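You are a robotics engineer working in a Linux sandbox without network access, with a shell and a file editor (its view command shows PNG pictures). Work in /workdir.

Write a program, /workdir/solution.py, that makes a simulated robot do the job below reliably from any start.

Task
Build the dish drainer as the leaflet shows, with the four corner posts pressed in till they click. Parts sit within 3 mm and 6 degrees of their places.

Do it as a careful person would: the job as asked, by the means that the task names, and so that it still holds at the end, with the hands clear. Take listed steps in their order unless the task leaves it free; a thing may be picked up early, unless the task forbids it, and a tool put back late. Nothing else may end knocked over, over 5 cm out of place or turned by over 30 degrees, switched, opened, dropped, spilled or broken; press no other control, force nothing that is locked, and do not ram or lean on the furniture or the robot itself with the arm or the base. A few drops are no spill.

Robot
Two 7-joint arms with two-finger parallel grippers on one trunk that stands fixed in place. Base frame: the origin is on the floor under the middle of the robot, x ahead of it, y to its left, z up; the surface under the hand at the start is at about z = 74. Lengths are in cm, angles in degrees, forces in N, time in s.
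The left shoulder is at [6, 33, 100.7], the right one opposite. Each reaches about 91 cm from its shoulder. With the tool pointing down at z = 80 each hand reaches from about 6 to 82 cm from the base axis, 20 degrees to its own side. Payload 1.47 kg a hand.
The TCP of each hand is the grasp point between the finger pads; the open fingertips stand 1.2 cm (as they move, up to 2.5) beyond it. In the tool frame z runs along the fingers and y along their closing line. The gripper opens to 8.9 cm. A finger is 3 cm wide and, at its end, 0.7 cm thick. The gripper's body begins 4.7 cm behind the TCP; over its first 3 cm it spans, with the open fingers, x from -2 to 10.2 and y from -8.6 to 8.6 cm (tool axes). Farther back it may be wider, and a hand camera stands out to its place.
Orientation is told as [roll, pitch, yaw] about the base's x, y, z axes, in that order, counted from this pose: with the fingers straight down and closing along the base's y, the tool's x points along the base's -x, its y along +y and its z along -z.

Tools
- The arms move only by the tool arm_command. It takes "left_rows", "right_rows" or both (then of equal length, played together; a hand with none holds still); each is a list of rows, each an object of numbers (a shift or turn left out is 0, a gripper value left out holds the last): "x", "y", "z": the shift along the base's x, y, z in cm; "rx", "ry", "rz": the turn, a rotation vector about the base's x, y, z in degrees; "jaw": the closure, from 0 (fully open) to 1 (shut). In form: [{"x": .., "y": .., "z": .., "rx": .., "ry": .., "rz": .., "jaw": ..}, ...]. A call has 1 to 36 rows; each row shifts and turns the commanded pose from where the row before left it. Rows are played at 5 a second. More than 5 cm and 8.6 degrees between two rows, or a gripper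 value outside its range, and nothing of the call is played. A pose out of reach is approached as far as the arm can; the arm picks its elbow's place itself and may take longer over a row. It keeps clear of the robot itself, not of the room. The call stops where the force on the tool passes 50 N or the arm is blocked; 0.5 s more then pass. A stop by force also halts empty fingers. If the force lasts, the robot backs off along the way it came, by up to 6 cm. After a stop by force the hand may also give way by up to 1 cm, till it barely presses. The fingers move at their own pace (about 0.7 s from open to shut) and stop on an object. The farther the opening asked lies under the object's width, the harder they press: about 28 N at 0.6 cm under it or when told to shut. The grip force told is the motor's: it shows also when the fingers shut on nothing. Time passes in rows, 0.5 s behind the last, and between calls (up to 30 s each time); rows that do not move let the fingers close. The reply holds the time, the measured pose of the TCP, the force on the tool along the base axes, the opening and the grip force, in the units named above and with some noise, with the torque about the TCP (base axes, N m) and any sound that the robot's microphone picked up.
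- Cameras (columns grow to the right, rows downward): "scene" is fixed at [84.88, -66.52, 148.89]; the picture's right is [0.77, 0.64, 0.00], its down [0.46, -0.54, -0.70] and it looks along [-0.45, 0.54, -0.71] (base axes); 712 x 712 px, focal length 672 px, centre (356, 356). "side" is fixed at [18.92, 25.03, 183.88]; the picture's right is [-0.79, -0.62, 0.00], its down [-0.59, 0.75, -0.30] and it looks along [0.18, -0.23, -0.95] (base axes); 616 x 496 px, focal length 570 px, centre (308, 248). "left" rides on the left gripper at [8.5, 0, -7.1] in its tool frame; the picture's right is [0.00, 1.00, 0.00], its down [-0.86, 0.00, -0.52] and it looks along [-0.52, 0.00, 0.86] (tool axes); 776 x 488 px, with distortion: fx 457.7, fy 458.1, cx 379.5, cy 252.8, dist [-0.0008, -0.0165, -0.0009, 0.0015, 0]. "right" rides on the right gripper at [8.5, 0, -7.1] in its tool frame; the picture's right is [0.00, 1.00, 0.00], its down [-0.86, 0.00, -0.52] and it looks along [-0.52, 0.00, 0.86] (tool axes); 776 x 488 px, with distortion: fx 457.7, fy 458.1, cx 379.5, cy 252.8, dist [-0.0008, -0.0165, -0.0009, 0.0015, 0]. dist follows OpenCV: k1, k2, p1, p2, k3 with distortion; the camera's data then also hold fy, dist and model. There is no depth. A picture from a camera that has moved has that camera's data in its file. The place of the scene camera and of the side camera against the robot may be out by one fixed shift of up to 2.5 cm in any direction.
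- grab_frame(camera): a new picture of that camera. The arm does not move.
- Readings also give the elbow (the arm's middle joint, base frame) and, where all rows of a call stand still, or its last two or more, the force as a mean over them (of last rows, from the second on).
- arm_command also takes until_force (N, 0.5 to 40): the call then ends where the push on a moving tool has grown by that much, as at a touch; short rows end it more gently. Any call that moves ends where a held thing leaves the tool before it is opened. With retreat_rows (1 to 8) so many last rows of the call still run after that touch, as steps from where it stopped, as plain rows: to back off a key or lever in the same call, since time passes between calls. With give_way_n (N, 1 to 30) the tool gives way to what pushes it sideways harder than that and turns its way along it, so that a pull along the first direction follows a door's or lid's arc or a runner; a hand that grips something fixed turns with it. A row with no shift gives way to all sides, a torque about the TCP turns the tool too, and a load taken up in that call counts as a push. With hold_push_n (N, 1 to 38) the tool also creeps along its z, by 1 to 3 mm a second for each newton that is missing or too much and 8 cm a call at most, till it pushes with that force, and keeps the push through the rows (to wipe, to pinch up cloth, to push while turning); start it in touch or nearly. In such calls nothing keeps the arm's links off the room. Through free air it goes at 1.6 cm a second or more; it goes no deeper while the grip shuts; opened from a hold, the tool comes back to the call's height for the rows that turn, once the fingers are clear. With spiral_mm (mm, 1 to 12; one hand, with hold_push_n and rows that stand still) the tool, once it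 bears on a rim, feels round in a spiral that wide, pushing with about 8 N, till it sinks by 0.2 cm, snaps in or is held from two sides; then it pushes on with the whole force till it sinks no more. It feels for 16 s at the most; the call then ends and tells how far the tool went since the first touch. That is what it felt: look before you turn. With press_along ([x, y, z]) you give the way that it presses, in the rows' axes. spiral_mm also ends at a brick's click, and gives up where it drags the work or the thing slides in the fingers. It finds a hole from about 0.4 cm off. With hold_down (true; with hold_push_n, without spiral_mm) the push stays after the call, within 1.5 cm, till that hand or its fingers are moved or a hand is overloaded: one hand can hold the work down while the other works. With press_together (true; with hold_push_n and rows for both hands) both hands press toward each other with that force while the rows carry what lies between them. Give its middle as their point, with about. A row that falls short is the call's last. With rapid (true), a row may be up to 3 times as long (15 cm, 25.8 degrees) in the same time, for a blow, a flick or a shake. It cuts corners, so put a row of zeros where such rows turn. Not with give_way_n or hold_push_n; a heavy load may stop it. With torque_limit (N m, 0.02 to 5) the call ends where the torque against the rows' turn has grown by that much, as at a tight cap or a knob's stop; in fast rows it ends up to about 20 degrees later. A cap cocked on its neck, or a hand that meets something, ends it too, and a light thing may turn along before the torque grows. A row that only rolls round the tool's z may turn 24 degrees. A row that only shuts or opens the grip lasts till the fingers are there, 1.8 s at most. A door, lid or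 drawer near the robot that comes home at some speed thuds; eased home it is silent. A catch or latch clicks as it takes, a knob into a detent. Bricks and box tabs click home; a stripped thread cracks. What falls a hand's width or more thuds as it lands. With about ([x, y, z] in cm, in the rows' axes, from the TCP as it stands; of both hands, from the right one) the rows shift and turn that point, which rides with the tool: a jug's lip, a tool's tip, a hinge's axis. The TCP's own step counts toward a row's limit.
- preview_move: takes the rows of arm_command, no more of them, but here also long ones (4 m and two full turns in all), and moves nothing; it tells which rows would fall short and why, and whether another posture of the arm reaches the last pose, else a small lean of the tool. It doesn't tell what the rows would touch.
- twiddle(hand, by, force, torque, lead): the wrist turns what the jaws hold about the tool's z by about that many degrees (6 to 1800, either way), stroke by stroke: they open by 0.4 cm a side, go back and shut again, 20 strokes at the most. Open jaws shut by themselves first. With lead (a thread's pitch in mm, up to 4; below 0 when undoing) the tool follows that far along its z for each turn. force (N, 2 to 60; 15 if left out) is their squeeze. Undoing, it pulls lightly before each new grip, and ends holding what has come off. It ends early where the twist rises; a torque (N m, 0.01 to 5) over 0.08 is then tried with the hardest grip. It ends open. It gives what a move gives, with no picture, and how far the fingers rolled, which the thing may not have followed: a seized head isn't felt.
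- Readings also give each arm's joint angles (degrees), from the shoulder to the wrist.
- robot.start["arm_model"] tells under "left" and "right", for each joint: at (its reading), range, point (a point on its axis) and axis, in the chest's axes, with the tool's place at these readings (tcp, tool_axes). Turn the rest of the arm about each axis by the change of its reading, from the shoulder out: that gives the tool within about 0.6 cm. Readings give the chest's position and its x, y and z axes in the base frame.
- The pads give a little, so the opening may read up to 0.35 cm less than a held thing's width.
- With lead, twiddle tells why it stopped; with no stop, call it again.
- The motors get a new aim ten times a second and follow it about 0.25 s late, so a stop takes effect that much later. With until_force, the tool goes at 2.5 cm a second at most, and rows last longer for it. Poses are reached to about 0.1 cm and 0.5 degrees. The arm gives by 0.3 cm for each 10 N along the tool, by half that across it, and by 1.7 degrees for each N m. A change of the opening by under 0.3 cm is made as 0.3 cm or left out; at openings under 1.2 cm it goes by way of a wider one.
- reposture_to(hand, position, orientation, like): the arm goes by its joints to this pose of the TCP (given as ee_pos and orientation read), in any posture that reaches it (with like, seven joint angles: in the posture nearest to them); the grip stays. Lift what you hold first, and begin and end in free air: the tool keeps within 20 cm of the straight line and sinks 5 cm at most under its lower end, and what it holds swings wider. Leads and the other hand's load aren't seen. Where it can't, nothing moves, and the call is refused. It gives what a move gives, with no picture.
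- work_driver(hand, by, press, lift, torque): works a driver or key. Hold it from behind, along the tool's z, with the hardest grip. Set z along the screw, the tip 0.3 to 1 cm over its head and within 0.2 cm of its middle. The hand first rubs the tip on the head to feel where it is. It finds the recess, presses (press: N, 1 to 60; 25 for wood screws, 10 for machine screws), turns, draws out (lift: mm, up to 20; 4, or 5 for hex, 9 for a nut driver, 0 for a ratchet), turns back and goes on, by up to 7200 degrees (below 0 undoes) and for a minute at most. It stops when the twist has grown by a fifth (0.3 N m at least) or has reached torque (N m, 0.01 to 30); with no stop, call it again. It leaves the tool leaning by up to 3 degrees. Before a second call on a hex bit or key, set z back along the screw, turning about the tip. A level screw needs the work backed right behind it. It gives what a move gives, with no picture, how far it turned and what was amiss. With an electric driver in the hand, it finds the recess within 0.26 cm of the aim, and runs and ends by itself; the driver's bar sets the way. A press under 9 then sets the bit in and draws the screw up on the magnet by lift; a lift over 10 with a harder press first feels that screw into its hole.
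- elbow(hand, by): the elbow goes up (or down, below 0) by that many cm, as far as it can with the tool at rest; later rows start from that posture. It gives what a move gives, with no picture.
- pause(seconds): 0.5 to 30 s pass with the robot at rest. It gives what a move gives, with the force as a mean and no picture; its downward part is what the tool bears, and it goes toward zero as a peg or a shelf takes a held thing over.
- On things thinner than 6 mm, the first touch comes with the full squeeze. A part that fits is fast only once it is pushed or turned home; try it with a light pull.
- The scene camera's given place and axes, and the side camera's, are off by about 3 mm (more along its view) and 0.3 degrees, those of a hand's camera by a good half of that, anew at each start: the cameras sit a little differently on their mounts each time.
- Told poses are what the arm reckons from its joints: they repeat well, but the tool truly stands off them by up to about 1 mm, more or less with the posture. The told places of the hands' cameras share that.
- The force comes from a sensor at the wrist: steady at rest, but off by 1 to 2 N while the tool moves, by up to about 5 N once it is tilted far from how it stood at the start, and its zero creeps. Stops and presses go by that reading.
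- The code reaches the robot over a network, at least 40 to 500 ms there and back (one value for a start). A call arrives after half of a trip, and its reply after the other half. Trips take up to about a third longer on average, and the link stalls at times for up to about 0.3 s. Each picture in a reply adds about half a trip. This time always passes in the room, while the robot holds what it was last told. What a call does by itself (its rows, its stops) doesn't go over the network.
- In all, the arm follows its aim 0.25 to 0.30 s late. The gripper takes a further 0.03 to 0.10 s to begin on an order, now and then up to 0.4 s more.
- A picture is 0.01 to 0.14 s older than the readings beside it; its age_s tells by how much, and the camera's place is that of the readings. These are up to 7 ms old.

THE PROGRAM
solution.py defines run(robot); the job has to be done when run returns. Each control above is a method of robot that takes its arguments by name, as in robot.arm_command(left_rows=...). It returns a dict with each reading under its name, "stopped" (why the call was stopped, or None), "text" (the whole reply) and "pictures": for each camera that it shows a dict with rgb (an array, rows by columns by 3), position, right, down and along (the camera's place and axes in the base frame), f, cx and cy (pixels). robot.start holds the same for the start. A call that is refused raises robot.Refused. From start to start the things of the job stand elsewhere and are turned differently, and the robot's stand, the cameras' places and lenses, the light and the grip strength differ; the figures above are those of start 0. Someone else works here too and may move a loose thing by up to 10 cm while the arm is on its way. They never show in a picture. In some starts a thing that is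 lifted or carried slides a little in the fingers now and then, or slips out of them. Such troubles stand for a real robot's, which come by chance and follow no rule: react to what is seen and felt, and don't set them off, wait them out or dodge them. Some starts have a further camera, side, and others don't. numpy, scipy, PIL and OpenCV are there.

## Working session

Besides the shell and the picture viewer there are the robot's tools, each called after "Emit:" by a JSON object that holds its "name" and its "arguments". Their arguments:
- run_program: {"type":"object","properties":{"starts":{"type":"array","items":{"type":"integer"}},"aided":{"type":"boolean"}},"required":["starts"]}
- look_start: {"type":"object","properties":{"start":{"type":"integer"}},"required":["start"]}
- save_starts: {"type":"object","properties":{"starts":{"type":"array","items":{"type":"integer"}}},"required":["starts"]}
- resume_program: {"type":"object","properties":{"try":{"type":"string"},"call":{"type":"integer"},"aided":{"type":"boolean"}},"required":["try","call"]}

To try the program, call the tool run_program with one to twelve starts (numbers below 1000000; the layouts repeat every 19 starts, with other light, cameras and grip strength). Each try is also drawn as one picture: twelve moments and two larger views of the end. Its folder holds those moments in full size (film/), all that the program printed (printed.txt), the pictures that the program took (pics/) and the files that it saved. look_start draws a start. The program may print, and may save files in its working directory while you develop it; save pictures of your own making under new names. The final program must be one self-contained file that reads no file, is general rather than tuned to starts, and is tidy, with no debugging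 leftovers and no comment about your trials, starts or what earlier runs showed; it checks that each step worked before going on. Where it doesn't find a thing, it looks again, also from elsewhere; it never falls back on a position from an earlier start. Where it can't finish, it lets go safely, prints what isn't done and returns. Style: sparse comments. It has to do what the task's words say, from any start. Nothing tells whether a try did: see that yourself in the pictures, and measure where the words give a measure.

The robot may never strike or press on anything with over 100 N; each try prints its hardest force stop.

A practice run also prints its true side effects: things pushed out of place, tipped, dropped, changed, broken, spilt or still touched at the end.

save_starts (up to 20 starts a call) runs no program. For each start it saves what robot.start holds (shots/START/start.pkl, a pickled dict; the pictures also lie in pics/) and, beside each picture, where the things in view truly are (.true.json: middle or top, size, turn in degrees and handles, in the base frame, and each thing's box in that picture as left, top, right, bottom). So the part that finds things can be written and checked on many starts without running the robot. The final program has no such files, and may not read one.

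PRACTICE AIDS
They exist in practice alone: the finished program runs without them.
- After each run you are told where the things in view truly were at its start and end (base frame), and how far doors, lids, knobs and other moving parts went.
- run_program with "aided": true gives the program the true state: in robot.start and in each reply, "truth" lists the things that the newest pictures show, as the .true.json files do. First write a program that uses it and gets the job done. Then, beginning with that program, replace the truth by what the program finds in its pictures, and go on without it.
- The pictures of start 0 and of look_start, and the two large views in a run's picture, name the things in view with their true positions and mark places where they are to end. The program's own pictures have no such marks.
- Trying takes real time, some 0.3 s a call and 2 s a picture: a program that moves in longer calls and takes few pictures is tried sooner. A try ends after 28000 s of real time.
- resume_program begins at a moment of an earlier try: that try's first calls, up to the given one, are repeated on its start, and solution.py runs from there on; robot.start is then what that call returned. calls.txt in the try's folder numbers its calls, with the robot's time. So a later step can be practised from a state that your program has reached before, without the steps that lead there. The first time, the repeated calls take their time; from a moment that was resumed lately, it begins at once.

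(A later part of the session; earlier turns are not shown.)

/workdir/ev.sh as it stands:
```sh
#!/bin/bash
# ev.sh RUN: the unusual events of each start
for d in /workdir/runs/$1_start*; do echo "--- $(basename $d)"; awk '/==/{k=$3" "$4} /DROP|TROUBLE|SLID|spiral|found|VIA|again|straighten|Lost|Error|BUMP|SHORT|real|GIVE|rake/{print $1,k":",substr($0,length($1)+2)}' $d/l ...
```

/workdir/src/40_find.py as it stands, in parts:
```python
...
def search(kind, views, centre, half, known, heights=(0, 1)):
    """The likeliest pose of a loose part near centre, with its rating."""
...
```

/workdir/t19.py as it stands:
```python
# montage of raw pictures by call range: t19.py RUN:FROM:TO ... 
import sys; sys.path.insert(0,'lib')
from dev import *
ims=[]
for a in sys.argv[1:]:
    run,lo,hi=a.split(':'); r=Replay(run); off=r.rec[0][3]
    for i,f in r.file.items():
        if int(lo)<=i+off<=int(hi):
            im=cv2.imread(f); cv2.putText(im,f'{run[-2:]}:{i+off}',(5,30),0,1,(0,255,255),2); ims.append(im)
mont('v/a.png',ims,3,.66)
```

Emit:
{"name": "run_program", "arguments": {"starts": [120,121,122,123,124,125,126,127,128,129]}}

```text
start 120: the program ran to its end; ended at 1048 s after 511 calls; force stops 0; side effects: none; picture: runs/022_start120/film.png
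truly, at the start (base frame, cm): drainer base middle [48.5, -2.3, 75.2], turned -92.0 degrees; hoop runner middle [44.3, 44.2, 75.2], turned 8.0 degrees; hoop runner middle [65.2, 38.7, 74.8], turned -91.0 degrees; plate hoop middle [54.8, 37.5, 79.4], turned -95.0 degrees; plate hoop middle [54.4, 33.4, 79.4], turned -95.0 degrees; plate hoop middle [54.1, 29.3, 79.4], turned -95.0 degrees; plate hoop middle [53.8, 25.2, 79.4], turned -95.0 degrees; plate hoop middle [53.4, 21.1, 79.4], turned -95.0 degrees; plate hoop middle [53.1, 17.0, 79.4], turned -95.0 degrees; side rail middle [48.5, -47.4, 75.7], turned 0.0 degrees; side rail middle [48.5, -42.6, 75.7], turned 0.0 degrees; cup peg middle [38.0, -29.7, 78.6], turned -90.0 degrees; cup peg middle [45.0, -29.7, 78.6], turned -90.0 degrees; cup peg middle [52.0, -29.7, 78.6], turned -90.0 degrees; cup peg middle [59.0, -29.7, 78.6], turned -90.0 degrees; cutlery holder middle [66.0, -32.0, 78.8], turned 156.0 degrees
truly, at the end (base frame, cm): drainer base middle [48.4, -2.5, 75.2], turned -92.0 degrees; hoop runner middle [52.6, 0.6, 75.5], turned -93.0 degrees; hoop runner middle [44.6, 0.9, 75.5], turned 87.0 degrees; plate hoop middle [48.3, -5.5, 78.9], turned -92.0 degrees; plate hoop middle [48.5, -3.0, 78.9], turned -92.0 degrees; plate hoop middle [48.6, -0.5, 78.9], turned -92.0 degrees; plate hoop middle [48.7, 1.9, 78.9], turned -92.0 degrees; plate hoop middle [48.8, 4.4, 78.9], turned -92.0 degrees; plate hoop middle [48.8, 7.0, 78.9], turned -92.0 degrees; side rail middle [56.7, -2.8, 82.0], turned 88.0 degrees; side rail middle [40.3, -2.1, 82.0], turned 88.0 degrees; cup peg middle [40.5, 2.4, 84.7], turned 58.0 degrees; cup peg middle [40.1, -6.6, 84.7], turned 58.0 degrees; cup peg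 middle [56.9, 1.7, 84.7], turned 57.0 degrees; cup peg middle [56.5, -7.3, 84.7], turned 58.0 degrees; cutlery holder middle [48.1, -11.8, 78.9], turned 87.0 degrees
The drainer is built.

start 121: the program ran to its end; ended at 1011 s after 495 calls; force stops 0; side effects: none; picture: runs/022_start121/film.png
truly, at the start (base frame, cm): drainer base middle [56.7, 7.9, 75.2], turned -89.0 degrees; hoop runner middle [71.4, 42.0, 74.8], turned -90.0 degrees; hoop runner middle [44.7, 38.3, 75.8], turned 112.0 degrees; plate hoop middle [63.3, 48.4, 79.4], turned -103.0 degrees; plate hoop middle [62.4, 44.4, 79.4], turned -103.0 degrees; plate hoop middle [61.5, 40.4, 79.4], turned -103.0 degrees; plate hoop middle [60.6, 36.4, 79.4], turned -103.0 degrees; plate hoop middle [59.7, 32.4, 79.4], turned -103.0 degrees; plate hoop middle [58.8, 28.4, 79.4], turned -103.0 degrees; side rail middle [54.7, -36.8, 75.7], turned -2.0 degrees; side rail middle [54.9, -32.0, 75.7], turned -2.0 degrees; cup peg middle [44.7, -18.8, 78.6], turned -92.0 degrees; cup peg middle [51.7, -19.0, 78.6], turned -92.0 degrees; cup peg middle [58.7, -19.2, 78.6], turned -92.0 degrees; cup peg middle [65.7, -19.4, 78.6], turned -92.0 degrees; cutlery holder middle [57.4, -44.4, 78.2], turned 178.0 degrees
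truly, at the end (base frame, cm): drainer base middle [56.6, 7.7, 75.2], turned -89.0 degrees; hoop runner middle [52.6, 10.8, 75.5], turned 91.0 degrees; hoop runner middle [60.6, 10.9, 75.5], turned 91.0 degrees; plate hoop middle [56.7, 4.7, 78.9], turned -89.0 degrees; plate hoop middle [56.7, 7.1, 78.9], turned -89.0 degrees; plate hoop middle [56.7, 9.7, 78.9], turned -89.0 degrees; plate hoop middle [56.5, 12.1, 78.9], turned -89.0 degrees; plate hoop middle [56.5, 14.6, 78.9], turned -89.0 degrees; plate hoop middle [56.4, 17.2, 78.9], turned -89.0 degrees; side rail middle [64.9, 7.8, 82.0], turned 91.0 degrees; side rail middle [48.5, 7.6, 82.0], turned 91.0 degrees; cup peg middle [64.8, 12.3, 84.7], turned -58.0 degrees; cup peg middle [48.4, 12.1, 84.7], turned 46.0 degrees; cup peg middle [48.6, 3.1, 84.7], turned 46.0 degrees; cup peg middle [65.0, 3.3, 84.7], turned -59.0 degrees; cutlery holder middle [56.7, -1.7, 78.9], turned -90.0 degrees
The drainer is built.

start 122: the program ran to its end; ended at 1056 s after 537 calls; force stops 0; side effects: none; picture: runs/022_start122/film.png
truly, at the start (base frame, cm): drainer base middle [65.5, 4.8, 75.2], turned -91.0 degrees; hoop runner middle [58.7, 38.5, 75.8], turned -87.0 degrees; hoop runner middle [48.3, 38.4, 75.8], turned -63.0 degrees; plate hoop middle [69.7, 49.2, 79.4], turned -87.0 degrees; plate hoop middle [69.9, 45.1, 79.4], turned -87.0 degrees; plate hoop middle [70.1, 41.0, 79.4], turned -87.0 degrees; plate hoop middle [70.2, 36.9, 79.4], turned -87.0 degrees; plate hoop middle [70.4, 32.8, 79.4], turned -87.0 degrees; plate hoop middle [70.6, 28.8, 79.4], turned -87.0 degrees; side rail middle [64.3, -38.4, 75.7], turned 5.0 degrees; side rail middle [63.9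, -33.6, 75.7], turned 5.0 degrees; cup peg middle [52.3, -21.8, 78.6], turned -85.0 degrees; cup peg middle [59.2, -21.1, 78.6], turned -85.0 degrees; cup peg middle [66.2, -20.5, 78.6], turned -85.0 degrees; cup peg middle [73.2, -19.8, 78.6], turned -85.0 degrees; cutlery holder middle [74.8, -26.8, 79.2], turned 103.0 degrees
truly, at the end (base frame, cm): drainer base middle [65.4, 4.8, 75.2], turned -91.0 degrees; hoop runner middle [61.5, 8.0, 75.5], turned 89.0 degrees; hoop runner middle [69.5, 7.8, 75.5], turned -91.0 degrees; plate hoop middle [65.4, 1.7, 78.9], turned -91.0 degrees; plate hoop middle [65.5, 4.2, 78.9], turned -91.0 degrees; plate hoop middle [65.5, 6.6, 78.9], turned -91.0 degrees; plate hoop middle [65.6, 9.2, 78.9], turned -91.0 degrees; plate hoop middle [65.6, 11.6, 78.9], turned -91.0 degrees; plate hoop middle [65.6, 14.1, 78.9], turned -91.0 degrees; side rail middle [73.7, 4.5, 82.0], turned 89.0 degrees; side rail middle [57.3, 4.9, 82.0], turned 89.0 degrees; cup peg middle [73.8, 9.0, 84.7], turned -16.0 degrees; cup peg middle [57.4, 9.4, 84.7], turned 44.0 degrees; cup peg middle [57.2, 0.4, 84.7], turned 59.0 degrees; cup peg middle [73.6, 0.0, 84.7], turned -46.0 degrees; cutlery holder middle [65.3, -4.7, 78.9], turned 89.0 degrees
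Not done: a post was not heard to click

start 123: the program ran to its end; ended at 1231 s after 547 calls; force stops 0; side effects: none; picture: runs/022_start123/film.png
truly, at the start (base frame, cm): drainer base middle [65.3, -4.6, 75.2], turned -90.0 degrees; hoop runner middle [82.9, 29.7, 74.8], turned 88.0 degrees; hoop runner middle [51.6, 25.2, 75.8], turned -63.0 degrees; plate hoop middle [72.2, 35.9, 79.4], turned -89.0 degrees; plate hoop middle [72.3, 31.8, 79.4], turned -89.0 degrees; plate hoop middle [72.3, 27.7, 79.4], turned -89.0 degrees; plate hoop middle [72.4, 23.6, 79.4], turned -89.0 degrees; plate hoop middle [72.4, 19.5, 79.4], turned -89.0 degrees; plate hoop middle [72.5, 15.4, 79.4], turned -89.0 degrees; side rail middle [63.1, -48.6, 75.7], turned 2.0 degrees; side rail middle [63.0, -43.8, 75.7], turned 2.0 degrees; cup peg middle [52.0, -31.3, 78.6], turned -88.0 degrees; cup peg middle [59.0, -31.1, 78.6], turned -88.0 degrees; cup peg middle [66.0, -30.8, 78.6], turned -88.0 degrees; cup peg middle [73.0, -30.6, 78.6], turned -88.0 degrees; cutlery holder middle [76.1, -37.9, 79.2], turned -83.0 degrees
truly, at the end (base frame, cm): drainer base middle [65.2, -4.8, 75.2], turned -91.0 degrees; hoop runner middle [69.2, -1.6, 75.5], turned 89.0 degrees; hoop runner middle [61.2, -1.5, 75.5], turned -91.0 degrees; plate hoop middle [65.2, -7.8, 78.9], turned -90.0 degrees; plate hoop middle [65.3, 4.7, 78.9], turned -90.0 degrees; plate hoop middle [65.3, 2.2, 78.9], turned -90.0 degrees; plate hoop middle [65.2, -5.3, 78.9], turned -90.0 degrees; plate hoop middle [65.2, -2.8, 78.9], turned -90.0 degrees; plate hoop middle [65.2, -0.3, 78.9], turned -90.0 degrees; side rail middle [73.4, -4.8, 82.0], turned 89.0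 degrees; side rail middle [57.0, -4.6, 82.0], turned 90.0 degrees; cup peg middle [57.0, -0.1, 84.7], turned 59.0 degrees; cup peg middle [57.0, -9.1, 84.7], turned 59.0 degrees; cup peg middle [73.4, -9.3, 84.7], turned -15.0 degrees; cup peg middle [73.5, -0.3, 84.7], turned -31.0 degrees; cutlery holder middle [65.1, -14.2, 78.9], turned -91.0 degrees
The drainer is built.

start 124: the program ran to its end; ended at 1263 s after 658 calls; force stops 0; side effects: none; picture: runs/022_start124/film.png
truly, at the start (base frame, cm): drainer base middle [59.6, 11.1, 75.2], turned -94.0 degrees; hoop runner middle [63.3, 58.7, 74.8], turned -3.0 degrees; hoop runner middle [44.1, 45.8, 75.8], turned -110.0 degrees; plate hoop middle [65.0, 52.3, 79.4], turned -88.0 degrees; plate hoop middle [65.2, 48.2, 79.4], turned -88.0 degrees; plate hoop middle [65.3, 44.1, 79.4], turned -88.0 degrees; plate hoop middle [65.5, 40.0, 79.4], turned -88.0 degrees; plate hoop middle [65.7, 35.9, 79.4], turned -88.0 degrees; plate hoop middle [65.8, 31.8, 79.4], turned -88.0 degrees; side rail middle [58.0, -32.9, 75.7], turned -5.0 degrees; side rail middle [58.5, -28.1, 75.7], turned -5.0 degrees; cup peg middle [49.3, -14.3, 78.6], turned -95.0 degrees; cup peg middle [56.2, -14.9, 78.6], turned -95.0 degrees; cup peg middle [63.2, -15.6, 78.6], turned -95.0 degrees; cup peg middle [70.2, -16.3, 78.6], turned -95.0 degrees; cutlery holder middle [65.1, -22.3, 79.2], turned -95.0 degrees
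truly, at the end (base frame, cm): drainer base middle [59.2, 11.4, 75.2], turned -94.0 degrees; hoop runner middle [63.4, 14.3, 75.5], turned -94.0 degrees; hoop runner middle [55.4, 14.8, 75.5], turned 86.0 degrees; plate hoop middle [59.0, 8.3, 78.9], turned -93.0 degrees; plate hoop middle [59.1, 10.8, 78.9], turned -93.0 degrees; plate hoop middle [59.3, 13.4, 78.9], turned -94.0 degrees; plate hoop middle [59.5, 15.8, 78.9], turned -94.0 degrees; plate hoop middle [59.7, 18.3, 78.9], turned -93.0 degrees; plate hoop middle [59.8, 20.8, 78.9], turned -94.0 degrees; side rail middle [67.5, 10.9, 82.0], turned 86.0 degrees; side rail middle [51.0, 11.9, 82.0], turned 87.0 degrees; cup peg middle [67.8, 15.4, 84.7], turned -64.0 degrees; cup peg middle [67.2, 6.4, 84.7], turned -78.0 degrees; cup peg middle [51.2, 16.5, 84.7], turned 27.0 degrees; cup peg middle [50.7, 7.4, 84.7], turned 42.0 degrees; cutlery holder middle [58.6, 1.9, 78.9], turned -94.0 degrees
Not done: a post was not heard to click

start 125: the program ran to its end; ended at 1027 s after 554 calls; force stops 0; side effects: none; picture: runs/022_start125/film.png
truly, at the start (base frame, cm): drainer base middle [52.9, 6.6, 75.2], turned -95.0 degrees; hoop runner middle [42.5, 38.9, 75.8], turned -111.0 degrees; hoop runner middle [33.2, 39.2, 75.5], turned -92.0 degrees; plate hoop middle [55.8, 49.3, 79.4], turned -84.0 degrees; plate hoop middle [56.2, 45.2, 79.4], turned -84.0 degrees; plate hoop middle [56.7, 41.1, 79.4], turned -84.0 degrees; plate hoop middle [57.1, 37.1, 79.4], turned -84.0 degrees; plate hoop middle [57.6, 33.0, 79.4], turned -84.0 degrees; plate hoop middle [58.0, 28.9, 79.4], turned -84.0 degrees; side rail middle [50.1, -36.6, 75.7], turned -1.0 degrees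; side rail middle [50.2, -31.8, 75.7], turned -1.0 degrees; cup peg middle [39.8, -18.8, 78.6], turned -91.0 degrees; cup peg middle [46.8, -18.8, 78.6], turned -91.0 degrees; cup peg middle [53.8, -18.9, 78.6], turned -91.0 degrees; cup peg middle [60.8, -19.0, 78.6], turned -91.0 degrees; cutlery holder middle [51.5, -45.2, 78.2], turned 126.0 degrees
truly, at the end (base frame, cm): drainer base middle [52.8, 6.3, 75.2], turned -95.0 degrees; hoop runner middle [49.1, 9.8, 75.5], turned 85.0 degrees; hoop runner middle [57.1, 9.1, 75.5], turned 85.0 degrees; plate hoop middle [52.6, 3.3, 78.9], turned -95.0 degrees; plate hoop middle [52.8, 5.7, 78.9], turned -95.0 degrees; plate hoop middle [53.0, 8.2, 78.9], turned -95.0 degrees; plate hoop middle [53.3, 10.7, 78.9], turned -95.0 degrees; plate hoop middle [53.4, 13.2, 78.9], turned -95.0 degrees; plate hoop middle [53.6, 15.8, 78.9], turned -95.0 degrees; side rail middle [61.1, 5.6, 82.0], turned 85.0 degrees; side rail middle [44.7, 7.0, 82.0], turned 86.0 degrees; cup peg middle [61.5, 10.1, 84.7], turned -49.0 degrees; cup peg middle [45.0, 11.5, 84.7], turned 41.0 degrees; cup peg middle [44.4, 2.5, 84.7], turned 40.0 degrees; cup peg middle [60.7, 1.2, 84.7], turned 41.0 degrees; cutlery holder middle [52.1, -3.1, 78.9], turned 85.0 degrees
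The drainer is built.

start 126: the program ran to its end; ended at 992 s after 535 calls; force stops 0; side effects: none; picture: runs/022_start126/film.png
truly, at the start (base frame, cm): drainer base middle [66.9, 9.5, 75.2], turned -96.0 degrees; hoop runner middle [58.3, 48.6, 75.8], turned -112.0 degrees; hoop runner middle [46.4, 30.0, 74.8], turned -85.0 degrees; plate hoop middle [73.2, 49.8, 79.4], turned -93.0 degrees; plate hoop middle [73.0, 45.7, 79.4], turned -93.0 degrees; plate hoop middle [72.8, 41.6, 79.4], turned -93.0 degrees; plate hoop middle [72.6, 37.5, 79.4], turned -93.0 degrees; plate hoop middle [72.4, 33.4, 79.4], turned -93.0 degrees; plate hoop middle [72.2, 29.3, 79.4], turned -93.0 degrees; side rail middle [63.5, -37.4, 75.7], turned 0.0 degrees; side rail middle [63.5, -32.6, 75.7], turned 0.0 degrees; cup peg middle [53.0, -19.7, 78.6], turned -90.0 degrees; cup peg middle [60.0, -19.7, 78.6], turned -90.0 degrees; cup peg middle [67.0, -19.7, 78.6], turned -90.0 degrees; cup peg middle [74.0, -19.7, 78.6], turned -90.0 degrees; cutlery holder middle [68.9, -44.1, 78.2], turned -177.0 degrees
truly, at the end (base frame, cm): drainer base middle [66.7, 9.6, 75.2], turned -96.0 degrees; hoop runner middle [63.1, 13.2, 75.5], turned 84.0 degrees; hoop runner middle [71.0, 12.3, 75.5], turned -96.0 degrees; plate hoop middle [66.3, 6.5, 78.9], turned -96.0 degrees; plate hoop middle [66.6, 9.1, 78.9], turned -96.0 degrees; plate hoop middle [66.8, 11.5, 78.9], turned -96.0 degrees; plate hoop middle [67.2, 14.1, 78.9], turned -96.0 degrees; plate hoop middle [67.5, 16.5, 78.9], turned -96.0 degrees; plate hoop middle [67.7, 19.0, 78.9], turned -96.0 degrees; side rail middle [74.9, 8.8, 82.0], turned 84.0 degrees; side rail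 middle [58.6, 10.5, 82.0], turned 84.0 degrees; cup peg middle [75.4, 13.2, 84.7], turned -21.0 degrees; cup peg middle [74.5, 4.3, 84.7], turned -66.0 degrees; cup peg middle [58.2, 6.0, 84.7], turned 39.0 degrees; cup peg middle [59.0, 15.0, 84.7], turned -6.0 degrees; cutlery holder middle [65.7, 0.2, 78.9], turned -96.0 degrees
Not done: a post was not heard to click

start 127: the program ran to its end; ended at 968 s after 477 calls; force stops 0; side effects: none; picture: runs/022_start127/film.png
truly, at the start (base frame, cm): drainer base middle [58.3, 10.2, 75.2], turned -89.0 degrees; hoop runner middle [51.4, 51.7, 75.8], turned -100.0 degrees; hoop runner middle [37.6, 37.1, 75.8], turned 57.0 degrees; plate hoop middle [60.2, 50.7, 79.4], turned -96.0 degrees; plate hoop middle [59.8, 46.6, 79.4], turned -96.0 degrees; plate hoop middle [59.4, 42.5, 79.4], turned -96.0 degrees; plate hoop middle [59.0, 38.5, 79.4], turned -96.0 degrees; plate hoop middle [58.6, 34.4, 79.4], turned -96.0 degrees; plate hoop middle [58.2, 30.3, 79.4], turned -96.0 degrees; side rail middle [54.9, -31.8, 75.7], turned 0.0 degrees; side rail middle [54.9, -27.0, 75.7], turned 0.0 degrees; cup peg middle [44.5, -14.1, 78.6], turned -90.0 degrees; cup peg middle [51.5, -14.1, 78.6], turned -90.0 degrees; cup peg middle [58.5, -14.1, 78.6], turned -90.0 degrees; cup peg middle [65.5, -14.1, 78.6], turned -90.0 degrees; cutlery holder middle [62.5, -20.9, 79.2], turned 104.0 degrees
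truly, at the end (base frame, cm): drainer base middle [58.2, 10.1, 75.2], turned -89.0 degrees; hoop runner middle [54.2, 13.3, 75.5], turned 91.0 degrees; hoop runner middle [62.2, 13.5, 75.5], turned -89.0 degrees; plate hoop middle [58.3, 7.2, 78.9], turned -89.0 degrees; plate hoop middle [58.3, 9.6, 78.9], turned -89.0 degrees; plate hoop middle [58.2, 12.1, 78.9], turned -89.0 degrees; plate hoop middle [58.1, 14.6, 78.9], turned -89.0 degrees; plate hoop middle [58.1, 17.1, 78.9], turned -89.0 degrees; plate hoop middle [58.1, 19.6, 78.9], turned -89.0 degrees; side rail middle [66.4, 10.4, 82.0], turned 91.0 degrees; side rail middle [50.1, 10.0, 82.0], turned 91.0 degrees; cup peg middle [66.5, 5.9, 84.7], turned -56.0 degrees; cup peg middle [66.4, 14.8, 84.7], turned -60.0 degrees; cup peg middle [50.2, 5.6, 84.7], turned 46.0 degrees; cup peg middle [50.0, 14.5, 84.7], turned 47.0 degrees; cutlery holder middle [58.4, 0.8, 78.9], turned 91.0 degrees
The drainer is built.

start 128: the program ran to its end; ended at 1516 s after 746 calls; force stops 0; side effects: none; picture: runs/022_start128/film.png
truly, at the start (base frame, cm): drainer base middle [47.2, 4.7, 75.2], turned -85.0 degrees; hoop runner middle [26.6, 14.6, 75.3], turned -91.0 degrees; hoop runner middle [27.0, 39.1, 75.8], turned -125.0 degrees; plate hoop middle [48.9, 44.9, 79.4], turned -91.0 degrees; plate hoop middle [48.9, 40.8, 79.4], turned -91.0 degrees; plate hoop middle [48.8, 36.7, 79.4], turned -91.0 degrees; plate hoop middle [48.8, 32.6, 79.4], turned -91.0 degrees; plate hoop middle [48.7, 28.5, 79.4], turned -91.0 degrees; plate hoop middle [48.7, 24.4, 79.4], turned -91.0 degrees; side rail middle [44.6, -38.3, 75.7], turned 2.0 degrees; side rail middle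 [44.4, -33.5, 75.7], turned 2.0 degrees; cup peg middle [33.6, -20.9, 78.6], turned -88.0 degrees; cup peg middle [40.6, -20.7, 78.6], turned -88.0 degrees; cup peg middle [47.6, -20.5, 78.6], turned -88.0 degrees; cup peg middle [54.6, -20.3, 78.6], turned -88.0 degrees; cutlery holder middle [50.3, -26.9, 79.2], turned -88.0 degrees
truly, at the end (base frame, cm): drainer base middle [46.8, 3.7, 75.2], turned -85.0 degrees; hoop runner middle [50.6, 7.2, 75.5], turned -85.0 degrees; hoop runner middle [42.6, 6.6, 75.5], turned 95.0 degrees; plate hoop middle [47.2, 0.4, 78.9], turned -85.0 degrees; plate hoop middle [46.9, 2.9, 78.9], turned -85.0 degrees; plate hoop middle [46.7, 5.7, 78.9], turned -85.0 degrees; plate hoop middle [46.6, 7.9, 78.9], turned -85.0 degrees; plate hoop middle [46.3, 10.3, 78.9], turned -85.0 degrees; plate hoop middle [46.1, 13.1, 78.9], turned -86.0 degrees; side rail middle [44.6, -38.3, 75.7], turned 2.0 degrees; side rail middle [44.4, -33.5, 75.7], turned 2.0 degrees; cup peg middle [33.6, -20.9, 78.6], turned -88.0 degrees; cup peg middle [40.6, -20.7, 78.6], turned -88.0 degrees; cup peg middle [47.6, -20.5, 78.6], turned -88.0 degrees; cup peg middle [54.6, -20.3, 78.6], turned -88.0 degrees; cutlery holder middle [47.6, -5.8, 79.5], turned 95.0 degrees
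Stopped: no holder can be gripped and brought to its place
Not done: 1 of 1 holders not fitted; 1 of 1 dividers not fitted; 4 of 4 posts not fitted; 2 of 2 rails not fitted; 4 of 4 pegs not fitted

start 129: the program ran to its end; ended at 939 s after 480 calls; force stops 0; side effects: none; picture: runs/022_start129/film.png
truly, at the start (base frame, cm): drainer base middle [62.6, 11.5, 75.2], turned -89.0 degrees; hoop runner middle [65.2, 60.9, 74.8], turned -29.0 degrees; hoop runner middle [41.2, 24.9, 75.5], turned 93.0 degrees; plate hoop middle [63.2, 50.8, 79.4], turned -91.0 degrees; plate hoop middle [63.2, 46.7, 79.4], turned -91.0 degrees; plate hoop middle [63.1, 42.6, 79.4], turned -91.0 degrees; plate hoop middle [63.0, 38.5, 79.4], turned -91.0 degrees; plate hoop middle [62.9, 34.4, 79.4], turned -91.0 degrees; plate hoop middle [62.9, 30.3, 79.4], turned -91.0 degrees; side rail middle [58.5, -32.4, 75.7], turned 0.0 degrees; side rail middle [58.5, -27.6, 75.7], turned 0.0 degrees; cup peg middle [48.0, -14.7, 78.6], turned -90.0 degrees; cup peg middle [55.0, -14.7, 78.6], turned -90.0 degrees; cup peg middle [62.0, -14.7, 78.6], turned -90.0 degrees; cup peg middle [69.0, -14.7, 78.6], turned -90.0 degrees; cutlery holder middle [76.0, -23.3, 78.2], turned -1.0 degrees
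truly, at the end (base frame, cm): drainer base middle [62.5, 11.3, 75.2], turned -90.0 degrees; hoop runner middle [58.5, 14.5, 75.5], turned -90.0 degrees; hoop runner middle [66.5, 14.6, 75.5], turned 90.0 degrees; plate hoop middle [62.5, 8.3, 78.9], turned -89.0 degrees; plate hoop middle [62.5, 10.7, 78.9], turned -89.0 degrees; plate hoop middle [62.5, 13.3, 78.9], turned -89.0 degrees; plate hoop middle [62.5, 15.8, 78.9], turned -89.0 degrees; plate hoop middle [62.5, 18.3, 78.9], turned -89.0 degrees; plate hoop middle [62.4, 20.8, 78.9], turned -89.0 degrees; side rail middle [70.7, 11.4, 82.0], turned 90.0 degrees; side rail middle [54.3, 11.3, 82.0], turned 90.0 degrees; cup peg middle [54.3, 15.8, 84.7], turned -75.0 degrees; cup peg middle [70.7, 16.0, 84.7], turned -60.0 degrees; cup peg middle [55.7, -3.4, 74.7], turned -88.0 degrees; cup peg middle [54.4, 6.7, 84.7], turned 45.0 degrees; cutlery holder middle [62.6, 1.9, 78.9], turned -90.0 degrees
Stopped: no peg can be gripped and brought to its place
Not done: 1 of 4 pegs not fitted
```

```bash
cd /workdir && ./ev.sh 022 'SLID\|straighten' | cut -c1-150; for n in 122 124 126 121; do echo "-- $n"; grep -e NOCLICK -e " press" runs/022_start$n/log.txt | cut -c1-90 | tr '\n' ';'; echo; done
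```

```text
--- 022_start120
43 runner left: TROUBLE the runner has been moved <65.12 38.59 76.64|-179.9 0 89.0> 2.04
54 runner left: found runner (64.97 32.18 75.00) .82 <64.93 32.10 74.00|0 0 88.5>
223 hoop left: DROP shove base <48.44 -2.36 74.00|0 0 -92.3>
238 holder right: aim again <48.38 -4.07 74.00|0 0 -91.9>
511 peg right: real 1542.35 cpu 183.35
--- 022_start121
78 runner left: DROP shove rack <53.26 40.13 74.00|0 0 -12.7>
495 peg right: real 1446.24 cpu 142.73
--- 022_start122
37 : found runner (53.56 24.73 75.00) .73 <48.32 38.37 75.00|0 0 116.9>
210 hoop left: DROP shove base <65.53 4.62 74.00|0 0 -91.2>
225 holder right: aim again <65.52 2.68 74.00|0 0 -91.1>
537 peg right: real 1593.68 cpu 188.02
--- 022_start123
43 : found runner (53.26 15.32 75.00) .71 <51.63 25.25 75.00|0 0 117.4>
57 : found runner (51.63 25.25 75.80) .80 <51.66 25.25 75.00|0 0 117.3>
209 hoop left: DROP shove base <65.39 -4.66 74.00|0 0 -89.8>
225 holder right: aim again <65.44 -6.37 74.00|0 0 -89.8>
547 peg right: real 1739.47 cpu 212.17
--- 022_start124
63 runner left: TROUBLE the runner is no longer where it was <60.14 59.02 83.92|-179.9 -11.9 -2.6> 3.64
72 runner left: found runner (63.27 58.73 75.00) .84 <63.30 58.78 74.00|0 0 177.4>
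78 runner left: TROUBLE the runner is no longer where it was <58.06 59.04 83.70|-180.0 0 -2.8> 3.72
87 runner left: found runner (63.25 58.73 75.00) .84 <63.29 58.78 74.00|0 0 177.4>
95 runner left: TROUBLE the grip missed <57.54 59.05 76.85|180.0 -12.1 -2.6> 0
104 runner left: found runner (63.27 58.78 75.00) .84 <70.69 57.85 74.00|0 0 178.5>
324 divider right: spiral .37
325 divider right: TROUBLE the divider would not go in <58.68 1.71 92.54|179.5 -.7 85.3> .28
458 post left: spiral .29
552 rail right: DROP shove tray <59.22 -20.74 74.00|0 0 -5.4>
658 peg right: real 1882.96 cpu 261.32
--- 022_start125
42 runner left: BUMP <42.61 38.87 78.91|179.9 0 69.5> <42.49 38.88 77.66|-180.0 0 69.3>
42 runner left: TROUBLE the fingers met something <42.61 38.87 78.91|179.9 0 69.5> 3.67
57 runner left: found runner (42.49 38.88 75.00) .70 <41.17 33.59 75.00|0 0 68.7>
75 runner left: found runner (41.17 33.59 75.80) .75 <41.19 33.60 75.00|0 0 68.7>
450 rail right: DROP shove tray <50.29 -24.37 74.00|0 0 -.6>
554 peg right: real 1577.68 cpu 197.50
--- 022_start126
76 runner left: DROP shove base <67.12 9.62 74.00|0 0 -95.3>
87 hoop left: aim again <67.02 9.55 74.00|0 0 -94.3>
287 post left: spiral .19
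535 peg left: real 1534.67 cpu 156.53
--- 022_start127
377 rail right: DROP shove tray <54.90 -19.51 74.00|0 0 .1>
477 peg left: real 1415.76 cpu 131.99
--- 022_start128
56 : found runner (35.19 24.62 75.00) .70 <26.64 14.67 74.52|1.0 -3.4 89.3>
80 : found runner (26.65 14.62 75.32) .74 <26.65 14.62 74.55|.1 -3.5 89.2>
254 hoop left: DROP shove base <47.20 4.66 74.00|0 0 -85.1>
269 holder right: aim again <47.37 2.98 74.00|0 0 -85.0>
360 holder right: spiral .90
361 holder right: TROUBLE the holder would not go in <48.17 -7.12 82.84|179.0 -7.3 5.1> 4.99
441 holder right: aim again <47.19 2.48 74.00|0 0 -85.5>
474 holder right: spiral .47
475 holder right: TROUBLE the holder would not go in <47.45 -7.48 82.51|-179.2 -20.2 4.4> 4.99
594 holder left: spiral 1.23
595 holder left: TROUBLE the holder would not go in <47.70 -7.01 80.76|179.1 -6.2 7.1> 4.99
628 holder left: found holder (33.74 28.87 75.00) .61 <33.85 28.82 75.00|0 0 96.7>
650 holder left: found holder (33.85 28.82 79.20) .57 <33.84 28.83 75.00|0 0 96.6>
658 holder left: found holder (42.19 19.62 75.00) .63 <33.83 28.84 75.00|0 0 96.9>
728 holder left: TROUBLE the holder does not show in its place <48.03 -7.47 86.77|178.9 7.9 4.3> 5.85
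738 holder left: found holder (47.68 -7.30 75.00) .68 <47.74 -7.33 75.55|.3 -20.2 -85.6>
745 holder left: found holder (47.61 -5.89 75.00) .69 <47.75 -7.33 75.53|.3 -20.2 -85.5>
raise holder left: ise Lost(f'no {slots[0].kind} can be gripped and brought to its place')
<run_path>.Lost: holder left: no holder can be gripped and brought to its place
746 holder left: real 2282.90 cpu 368.76
--- 022_start129
73 runner left: DROP shove base <62.64 11.45 74.00|0 0 -88.9>
85 hoop left: aim again <62.46 11.47 74.00|0 0 -87.6>
449 peg left: SHORT stopped stopped in row 5 (left hand): the held thing left the tool; the commanded pose is now the <63.78 -9.71 91.67|179.9 -12.1 -
449 peg left: TROUBLE stopped in row 5 (left hand): the held thing left the tool <63.78 -9.71 91.67|179.9 -12.1 -47.7> 0
458 peg left: found peg (64.01 -9.97 75.00) .41 <71.77 -2.11 77.58|-.7 83.6 86.9>
465 peg left: found peg (71.91 1.14 77.94) .36 <71.74 -2.20 76.60|-.4 77.8 87.1>
472 peg left: found peg (57.42 -3.61 75.00) .76 <58.90 -3.31 74.65|178.0 90.0 0>
479 peg left: found peg (55.63 -3.43 75.00) .75 <58.91 -3.27 74.65|177.8 90.0 0>
raise peg left: ise Lost(f'no {slots[0].kind} can be gripped and brought to its place')
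<run_path>.Lost: peg left: no peg can be gripped and brought to its place
480 peg left: real 1447.97 cpu 197.72
-- 122
286 NOCLICK ;293  press 18 (-1.10 0.80 0.70) snap;313 NOCLICK snap;320  press 18 (-0.80 0.30 1.50) ;321  press 35 (-10.70 3.60 25.90) ;340  press 18 (-0.30 0.40 1.50) snap;361  press 18 (-1.90 0.20 0.50) snap;
-- 124
400  press 18 (0.80 -1.10 0.80) snap;458 NOCLICK snap;465  press 18 (0.10 0.20 1.40) ;466  press 35 (-8.10 1.20 21.40) ;485  press 18 (-0.40 -0.10 2.30) snap;503 NOCLICK ;510  press 18 (-4.40 -2.70 17.90) snap;
-- 126
287 NOCLICK snap;294  press 18 (0.10 -0.50 0.20) ;295  press 35 (-11.40 2.20 25.40) ;314 NOCLICK ;321  press 18 (0.00 -0.10 -0.30) snap;341  press 18 (-1.00 -0.30 0.70) snap;367  press 18 (-1.50 -1.20 0.00) snap;
-- 121
270 NOCLICK ;277  press 18 (-0.50 0.20 0.50) snap;295  press 18 (-1.40 0.90 0.70) snap;315 NOCLICK ;323  press 18 (-0.80 0.60 1.00) snap;341  press 18 (-1.60 0.00 0.60) snap;
```

```bash
cd /workdir && grep -v cand runs/022_start128/log.txt | awk '$1+0>=254 && $1+0<=362' | cut -c1-150 | sed 's/0\.00/0/g; s/\b0\././g' | head -60; echo; grep -v cand runs/022_start120/log.txt | awk '$1+0>=223 && $1+0<=275' | cut -c1-150 | sed 's/0\.00/0/g; s/\b0\././g'
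```

```text
254  check hoop .62 84 <0 -0 0|.0 -.7 .1>
254 DROP shove base <47.20 4.66 74.00|-.0 -.0 -85.1>
254 == holder right 0 <0 0 7.27|180.0 .0 -90.0> <9.40 0 .72|.0 .0 .0> direct
260 pre holder (.62 186) moved <-.01 -.02 -0|-.0 .0 .2> local <50.26 -26.93 75.00|-.0 .0 91.7>
263  grip 4.99 (-.30 -.90 .20) <-.02 .02 -.08|.0 -.1 .1>
269   anchor (.08 119) (.15 409) (-.02 .04 -.09)
269  aim again <47.37 2.98 74.00|-.0 -.0 -85.0>
269   anchor (.46 111) (.47 405) (-.01 .01 .03)
269  aim part (60.54 .59) wide (69.49 .62) <-.01 .03 .06|-.3 -.0 .1>
272   anchor (.35 85) (.47 375) (0 -.02 .02)
272  aim part (57.77 .59) wide (60.85 .61) <.01 .04 .08|-.3 .4 -.1>
275   anchor (.31 84) (.45 378) (-.01 .04 .02)
275  SLID (55.74 .59) wide (70.26 .65) <-.02 -.02 .09|.7 .1 .4>
281  down 0 miss (.04 -.07) short .91 (-.80 .20 .80)
285   anchor (.33 89) (.45 375) (-0 .06 .02)
285  SLID (39.87 .52) wide (69.40 .65) <-.01 -.01 -.15|-.3 -.9 .3>
288   anchor (.33 90) (.45 377) (-.01 .08 .02)
288  aim part (73.35 .67) wide (73.35 .67) <0 -0 -0|.0 -.0 .1>
294  down 1 miss (.07 .10) short 1.02 (-.60 .20 .90)
298   anchor (.33 90) (.45 374) (-.03 .05 .02)
298  SLID (44.80 .55) wide (70.85 .66) <.02 0 -.05|.3 -1.3 .0>
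301   anchor (.34 97) (.45 377) (-.02 .07 .02)
301  aim part (65.39 .63) wide (65.64 .63) <-.01 0 .01|.0 .0 .0>
307  down 2 miss (.09 -.08) short 1.00 (-.80 0 .80)
311   anchor (.35 99) (.45 375) (-.01 .04 .01)
311  SLID (47.68 .55) wide (70.56 .65) <.01 -0 -.08|-.2 -1.1 -.0>
314   anchor (.33 100) (.45 377) (-.01 .04 .01)
314  aim part (70.93 .65) wide (71.54 .65) <-.01 -0 .02|-.0 .1 -.0>
320  down 3 miss (-.15 -.07) short 1.04 (-1.00 -.20 1.40)
324   anchor (.37 99) (.45 375) (-.01 .03 .02)
324  SLID (46.28 .55) wide (74.71 .67) <.02 0 -.06|.2 -1.5 .0>
327   anchor (.30 113) (.45 377) (-.04 .05 .02)
327  aim part (70.15 .64) wide (71.61 .65) <-.01 -0 .02|-.1 .0 -.1>
333  down 4 miss (.02 -.08) short 1.02 (-1.10 -.20 1.40)
337   anchor (.30 110) (.46 376) (-.04 .06 .02)
337  SLID (47.00 .55) wide (67.72 .63) <-0 0 -.08|.1 -.9 -.1>
340   anchor (.30 112) (.46 376) (-0 .04 .02)
340  aim part (73.01 .65) wide (75.61 .66) <-0 .01 .01|-.0 .0 -.2>
346  down 5 miss (.09 .26) short .97 (-.80 -.10 .90)
350   anchor (.29 114) (.45 378) (-.03 .05 .03)
350  SLID (50.51 .56) wide (66.96 .63) <.01 -0 -.09|-.5 -.8 -.1>
353   anchor (.30 113) (.45 377) (-.03 .06 .04)
353  aim part (70.54 .65) wide (71.19 .65) <0 0 -.01|.1 -.0 .0>
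359  down 6 miss (.01 .04) short .94 (-.60 -.60 .30)
360  spiral .90
361 TROUBLE the holder would not go in <48.17 -7.12 82.84|179.0 -7.3 5.1> 4.99

223  check hoop .66 84 <-.05 .01 0|-.0 -.1 .2>
223 DROP shove base <48.44 -2.36 74.00|-.0 .0 -92.3>
223 == holder right 0 <0 0 7.27|180.0 .0 90.0> <9.40 0 .72|.0 .0 .0> direct
229 pre holder (.63 186) moved <-.03 .02 .02|-.4 .1 -.1> local <65.38 -31.95 74.61|-3.6 8.4 -23.6>
232  grip 5.00 (.50 -.10 .20) <0 -.03 .05|-.1 .4 -.2>
238   anchor (.05 118) (.12 399) (0 -.03 .13)
238  aim again <48.38 -4.07 74.00|-.0 .0 -91.9>
238   anchor (.44 112) (.42 407) (.09 -.04 -.09)
245 fixture base <48.50 -2.31 74.00|-.0 .0 -92.3> .83
249   anchor (.86 148) (.81 429) (.12 -.09 -.06)
249  aim part (61.83 .62) wide (63.64 .63) <-.01 .05 0|-.6 -.1 -.3>
252   anchor (.71 82) (.76 348) (.11 -.07 -.06)
252  aim part (72.15 .68) wide (73.48 .69) <-.02 -.03 .02|.7 .0 .2>
255   anchor (.73 82) (.77 346) (.12 -.07 -.05)
255  aim part (70.26 .68) wide (71.34 .68) <-.02 -.03 .02|.7 -.0 .2>
261  down 0 miss (-.02 -.03) short 0 (1.20 2.60 -.20)
262  release 5.80
264  check holder .46 177 <-.01 -.01 -0|.2 .3 -.0>
264 == divider right .25 <0 0 9.10|180.0 .0 180.0> <0 0 .30|.0 .0 .0> direct
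267 pre divider (.73 118) moved <-.06 -.04 0|-2.9 -.0 -.2> local <-6.95 -1.04 1.20|-2.9 -.0 89.9>
270  grip .28 (.50 .10 -.20) <.02 -.05 .02|.1 -.1 -.0>
```

```bash
cd /workdir && python t19.py 022_start129:473:479 022_start124:60:63 022_start128:745:745 && echo ok
```

```text
ok
```

View /workdir/v/a.png

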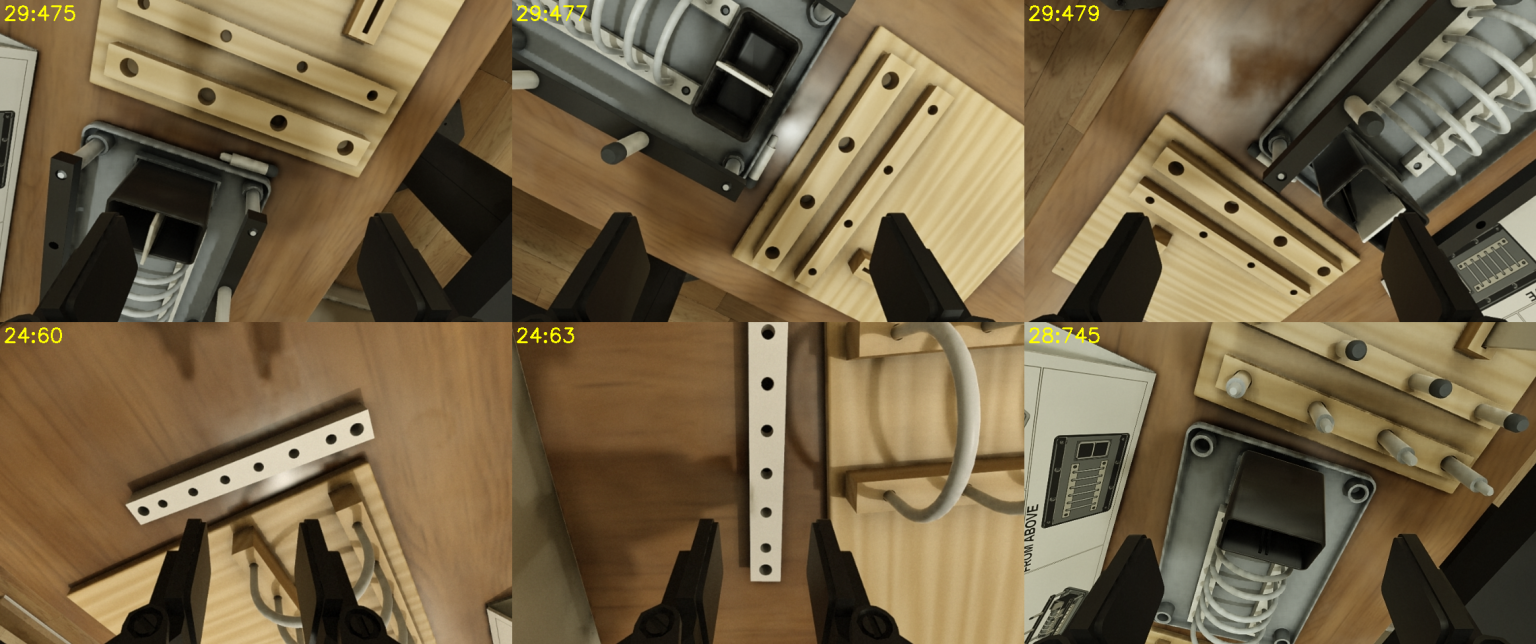

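```bash
cd /workdir && grep -v cand runs/022_start124/log.txt | awk '($1+0>=28 && $1+0<=31) || ($1+0>=55 && $1+0<=110) || ($1+0>=285 && $1+0<=360) || ($1+0>=420 && $1+0<=458)' | grep -v "anchor\|aim part" | cut -c1-150 | sed 's/-\?0\.00\?\b/0/g; s/\b0\././g'; python - <<'EOF'
import re,glob,numpy as np
R=[]
for f in glob.glob('runs/018_*/log.txt')+glob.glob('runs/02[01]_*/log.txt'):
    k=''
    for l in open(f):
        if '==' in l: k=l.split()[2]+('' if 'direct' in l else '*')
        if 'TROUBLE' in l: k+='!'
        m=re.search(r'anchor \((\S+) (\d+)\) \((\S+) (\d+)\)',l)
        if m:
            a,n,b,p=map(float,m.groups()); R.append((max(a*n/(n+20),b*p/(p+20)),a,n,b,p,k,f[5:17],l.split()[0]))
R.sort(); print(len(R),np.percentile([r[0] for r in R],[1,2,5,10,50]))
for r in R[:14]: print('%.2f'%r[0],*r[1:])
EOF
```

```text
31 fixture rack <57.49 41.83 74.00|0 0 2.7> .80
31 loose runner <44.17 45.83 75.00|0 0 70.8> .84
31 loose runner <63.25 58.87 74.00|0 0 177.4> .83
31 fixture leaflet <79.08 13.25 74.00|0 0 2.7> .96
31 == runner left .06 <0 0 2.66|180 0 0> <-3.20 -4.00 .72|0 0 0> direct
55  check runner .89 196 <-.01 0 0|0 .1 .1>
55 == runner left 1.18 <3.03 0 2.91|180 -12.0 180> <-3.20 4.00 .72|0 0 0> direct
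63 pre runner (.36 183) moved <-.03 .14 0|0 0 -.2> local <63.27 58.73 74.00|0 0 177.3>
63 TROUBLE the runner is no longer where it was <60.14 59.02 83.92|-179.9 -11.9 -2.6> 3.64
72 found runner (63.27 58.73 75.00) .84 <63.30 58.78 74.00|0 0 177.4>
72 == runner left 1.49 <5.28 0 2.66|180 0 180> <-3.20 4.00 .72|0 0 0> direct
78 pre runner (.24 134) moved <.05 .05 0|0 0 0> local <63.25 58.73 74.00|0 0 177.4>
78 TROUBLE the runner is no longer where it was <58.06 59.04 83.70|-180 0 -2.8> 3.72
87 found runner (63.25 58.73 75.00) .84 <63.29 58.78 74.00|0 0 177.4>
87 == runner left 1.88 <5.67 0 2.91|180 -12.0 180> <-3.20 4.00 .72|0 0 0> direct
92 pre runner (.64 156) moved <.02 0 0|0 0 -.1> local <63.27 58.78 74.00|0 0 177.3>
95  grip 0 (.30 .20 .10) <-.09 0 .05|0 .1 -.1>
95 TROUBLE the grip missed <57.54 59.05 76.85|180 -12.1 -2.6> 0
104 found runner (63.27 58.78 75.00) .84 <70.69 57.85 74.00|0 0 178.5>
104 == runner left 1.09 <-2.25 0 2.91|180 -12.0 180> <-3.20 4.00 .72|0 0 0> direct
109 pre runner (.80 210) moved <.04 .09 0|0 0 -.1> local <70.65 57.76 74.00|0 0 178.4>
288  down 0 miss (.05 .19) short .32 (0 -.20 1.30)
294  down 1 miss (-.03 -.09) short 8.40 (.30 .40 1.10)
300  down 2 miss (.07 -.06) short 7.92 (.30 .50 1.50)
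306  down 3 miss (-.19 -.08) short 8.41 (-.40 .10 1.50)
312  down 4 miss (.10 -.07) short 8.41 (.10 .10 1.50)
318  down 5 miss (-.03 .16) short .30 (.40 .30 1.00)
323  down 6 miss (-.01 .03) short 8.40 (0 .10 1.10)
324  spiral .37
325 TROUBLE the divider would not go in <58.68 1.71 92.54|179.5 -.7 85.3> .28
338  down 0 miss (.02 .05) short .21 (.80 .90 1.10)
339  release 1.28
340 == divider right .41 <-.29 0 9.36|180 -12.0 0> <0 0 .30|0 0 0> direct
343 pre divider (.75 118) moved <-.07 0 0|-1.7 0 -.2> local <-7.00 -1.07 1.20|-1.7 0 89.8>
346  grip .28 (.50 -.10 .70) <-.01 -.10 -.01|-.1 -.3 -.2>
421  down 0 miss (.04 .07) short .45 (1.30 -1.90 .80)
427  down 1 miss (-.12 .19) short .43 (1.50 -1.70 .70)
433  down 2 miss (.03 .20) short .44 (-.60 -.40 1.00)
439  down 3 miss (-.13 .25) short .40 (1.40 -.80 1.60)
445  down 4 miss (-.13 -.01) short .43 (-.10 .40 .60)
451  down 5 miss (.05 .21) short 2.12 (.20 .30 1.10)
457  down 6 miss (.10 .08) short .43 (.80 -1.90 1.60)
458  spiral .29
458 NOCLICK snap
1293 [0.55364692 0.57007499 0.61709053 0.65127927 0.76235294]
0.45 0.42 92.0 0.51 156.0 peg 018_start29/ 450
0.46 0.46 161.0 0.52 157.0 peg 018_start29/ 447
0.49 0.56 94.0 0.55 157.0 peg 020_start29/ 551
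0.50 0.59 111.0 0.55 201.0 peg 021_start87/ 441
0.50 0.57 155.0 0.54 255.0 peg 021_start79/ 607
0.51 0.59 127.0 0.54 254.0 peg 021_start79/ 610
0.52 0.59 134.0 0.55 308.0 peg 018_start32/ 431
0.52 0.53 162.0 0.59 157.0 peg 020_start29/ 548
0.53 0.54 86.0 0.56 376.0 post 021_start79/ 511
0.53 0.6 161.0 0.54 201.0 peg 021_start87/ 438
0.54 0.59 140.0 0.58 300.0 peg 021_start79/ 591
0.54 0.57 158.0 0.62 143.0 peg 021_start111 545
0.55 0.59 181.0 0.59 300.0 peg 021_start79/ 588
0.55 0.61 90.0 0.59 305.0 post 021_start85/ 288
```

```bash
cd /workdir && grep -e lens -e "fixture base" runs/022_start124/log.txt | cut -c1-150; for a in "124 275 290" "124 401 428" "126 240 262"; do set -- $a; grep -v cand runs/022_start$1/log.txt | awk -v a=$2 -v b=$3 '($1+0>=a && $1+0<=b)' | cut -c1-150 | sed 's/-\?0\.00\?\b/0/g; s/\b0\././g'; echo; done; python - <<'EOF'
import re,glob,numpy as np,collections
R=collections.defaultdict(list)
for f in glob.glob('runs/018_*/log.txt')+glob.glob('runs/02[012]_*/log.txt'):
    k=''
    for l in open(f):
        if '==' in l: k=l.split()[2]+('' if 'direct' in l else '*')
        if 'TROUBLE' in l: k+='!'
        m=re.search(r'down 0 miss .* short (\S+)',l)
        if m and float(m[1])<.7: R[k].append(float(m[1]))
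for k,v in R.items():
    if len(v)>9: print(k,len(v),np.percentile(v,[0,1,10,50,90,97,99,100]).round(2))
EOF
```

```text
0 fixture base <59.50 11.00 74.00|0.0 0.0 -94.1> 0.63
12 lens <0.09 0.18 0.20|0.0 0.2 -0.0> <59.63 11.10 74.00|0.0 0.0 -94.1>
25 lens <-0.13 0.03 -0.22|0.0 -0.1 -0.3> <59.66 11.14 74.00|0.0 0.0 -93.7>
276  grip .28 (.40 0 .70) <.17 -.02 .08|.2 -.2 -.1>
283   anchor (.78 282) (.77 385) (.07 .03 -.01)
283  SLID (70.95 .69) wide (88.54 .76) <.23 .03 -.24|0 .1 -.6>
286   anchor (.76 278) (.74 385) (.07 .01 -.05)
286  aim part (72.69 .69) wide (83.90 .75) <-.19 .01 .20|-.1 -.1 -.2>
288  down 0 miss (.05 .19) short .32 (0 -.20 1.30)

401  release 2.16
403  check post .75 82 <0 .01 0|.1 -.1 0>
403 == post left 0 <0 0 6.12|180 0 -90> <-12.20 8.20 .72|0 0 0> direct
408 pre post (.79 80) moved <-.02 -.05 0|-.2 -.1 0> local <-3.50 10.80 1.20|-.2 -.1 0>
411  grip 1.40 (.40 .20 .50) <-.09 .03 .04|-.1 -.2 -.3>
416   anchor (.82 147) (.71 311) (.13 -.05 .08)
416  SLID (33.02 .66) wide (50.70 .79) <.27 -.04 -.34|0 -1.0 0>
419   anchor (.77 98) (.77 284) (.15 -.06 .07)
419  aim part (48.70 .79) wide (55.02 .81) <-.08 0 .13|0 .3 0>
421  down 0 miss (.04 .07) short .45 (1.30 -1.90 .80)
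425   anchor (.72 95) (.81 288) (.12 -.03 .05)
425  aim part (46.20 .76) wide (48.73 .77) <-.04 -.01 .19|0 2.5 0>
427  down 1 miss (-.12 .19) short .43 (1.50 -1.70 .70)

240  grip 1.41 (-.10 .10 .10) <-.08 .17 .04|.2 .1 .3>
246   anchor (.83 131) (.72 489) (.14 .24 -.08)
246  SLID (32.23 .64) wide (47.04 .79) <.17 -.02 -.21|.2 -.5 0>
249   anchor (.80 83) (.68 463) (.18 .26 -.08)
249  aim part (57.15 .86) wide (57.15 .86) <-.01 0 0|-.1 0 0>
251  down 0 miss (.05 -.06) short .33 (-.90 -1.30 1.10)
255   anchor (.82 83) (.64 465) (.17 .26 -.08)
255  aim part (53.15 .82) wide (53.58 .82) <.01 0 .01|-.2 -.1 0>
257  down 1 miss (-.09 .05) short .31 (-.40 -2.60 1.40)
261   anchor (.83 80) (.62 464) (.17 .26 -.05)
261  aim part (56.14 .84) wide (56.14 .84) <0 0 0|-.2 0 0>

runner 85 [-0.06 -0.05 -0.03  0.01  0.07  0.11  0.14  0.27]
hoop 256 [-0.07 -0.06 -0.04 -0.02  0.    0.01  0.03  0.07]
holder 41 [-0.1  -0.09 -0.03  0.    0.04  0.06  0.25  0.37]
divider 33 [0.   0.01 0.04 0.08 0.11 0.33 0.52 0.61]
post 151 [-0.02 -0.02  0.07  0.11  0.16  0.25  0.32  0.45]
rail 70 [-0.12 -0.09 -0.03 -0.    0.06  0.09  0.11  0.14]
peg 147 [-0.17 -0.12 -0.04 -0.01  0.02  0.07  0.12  0.14]
```

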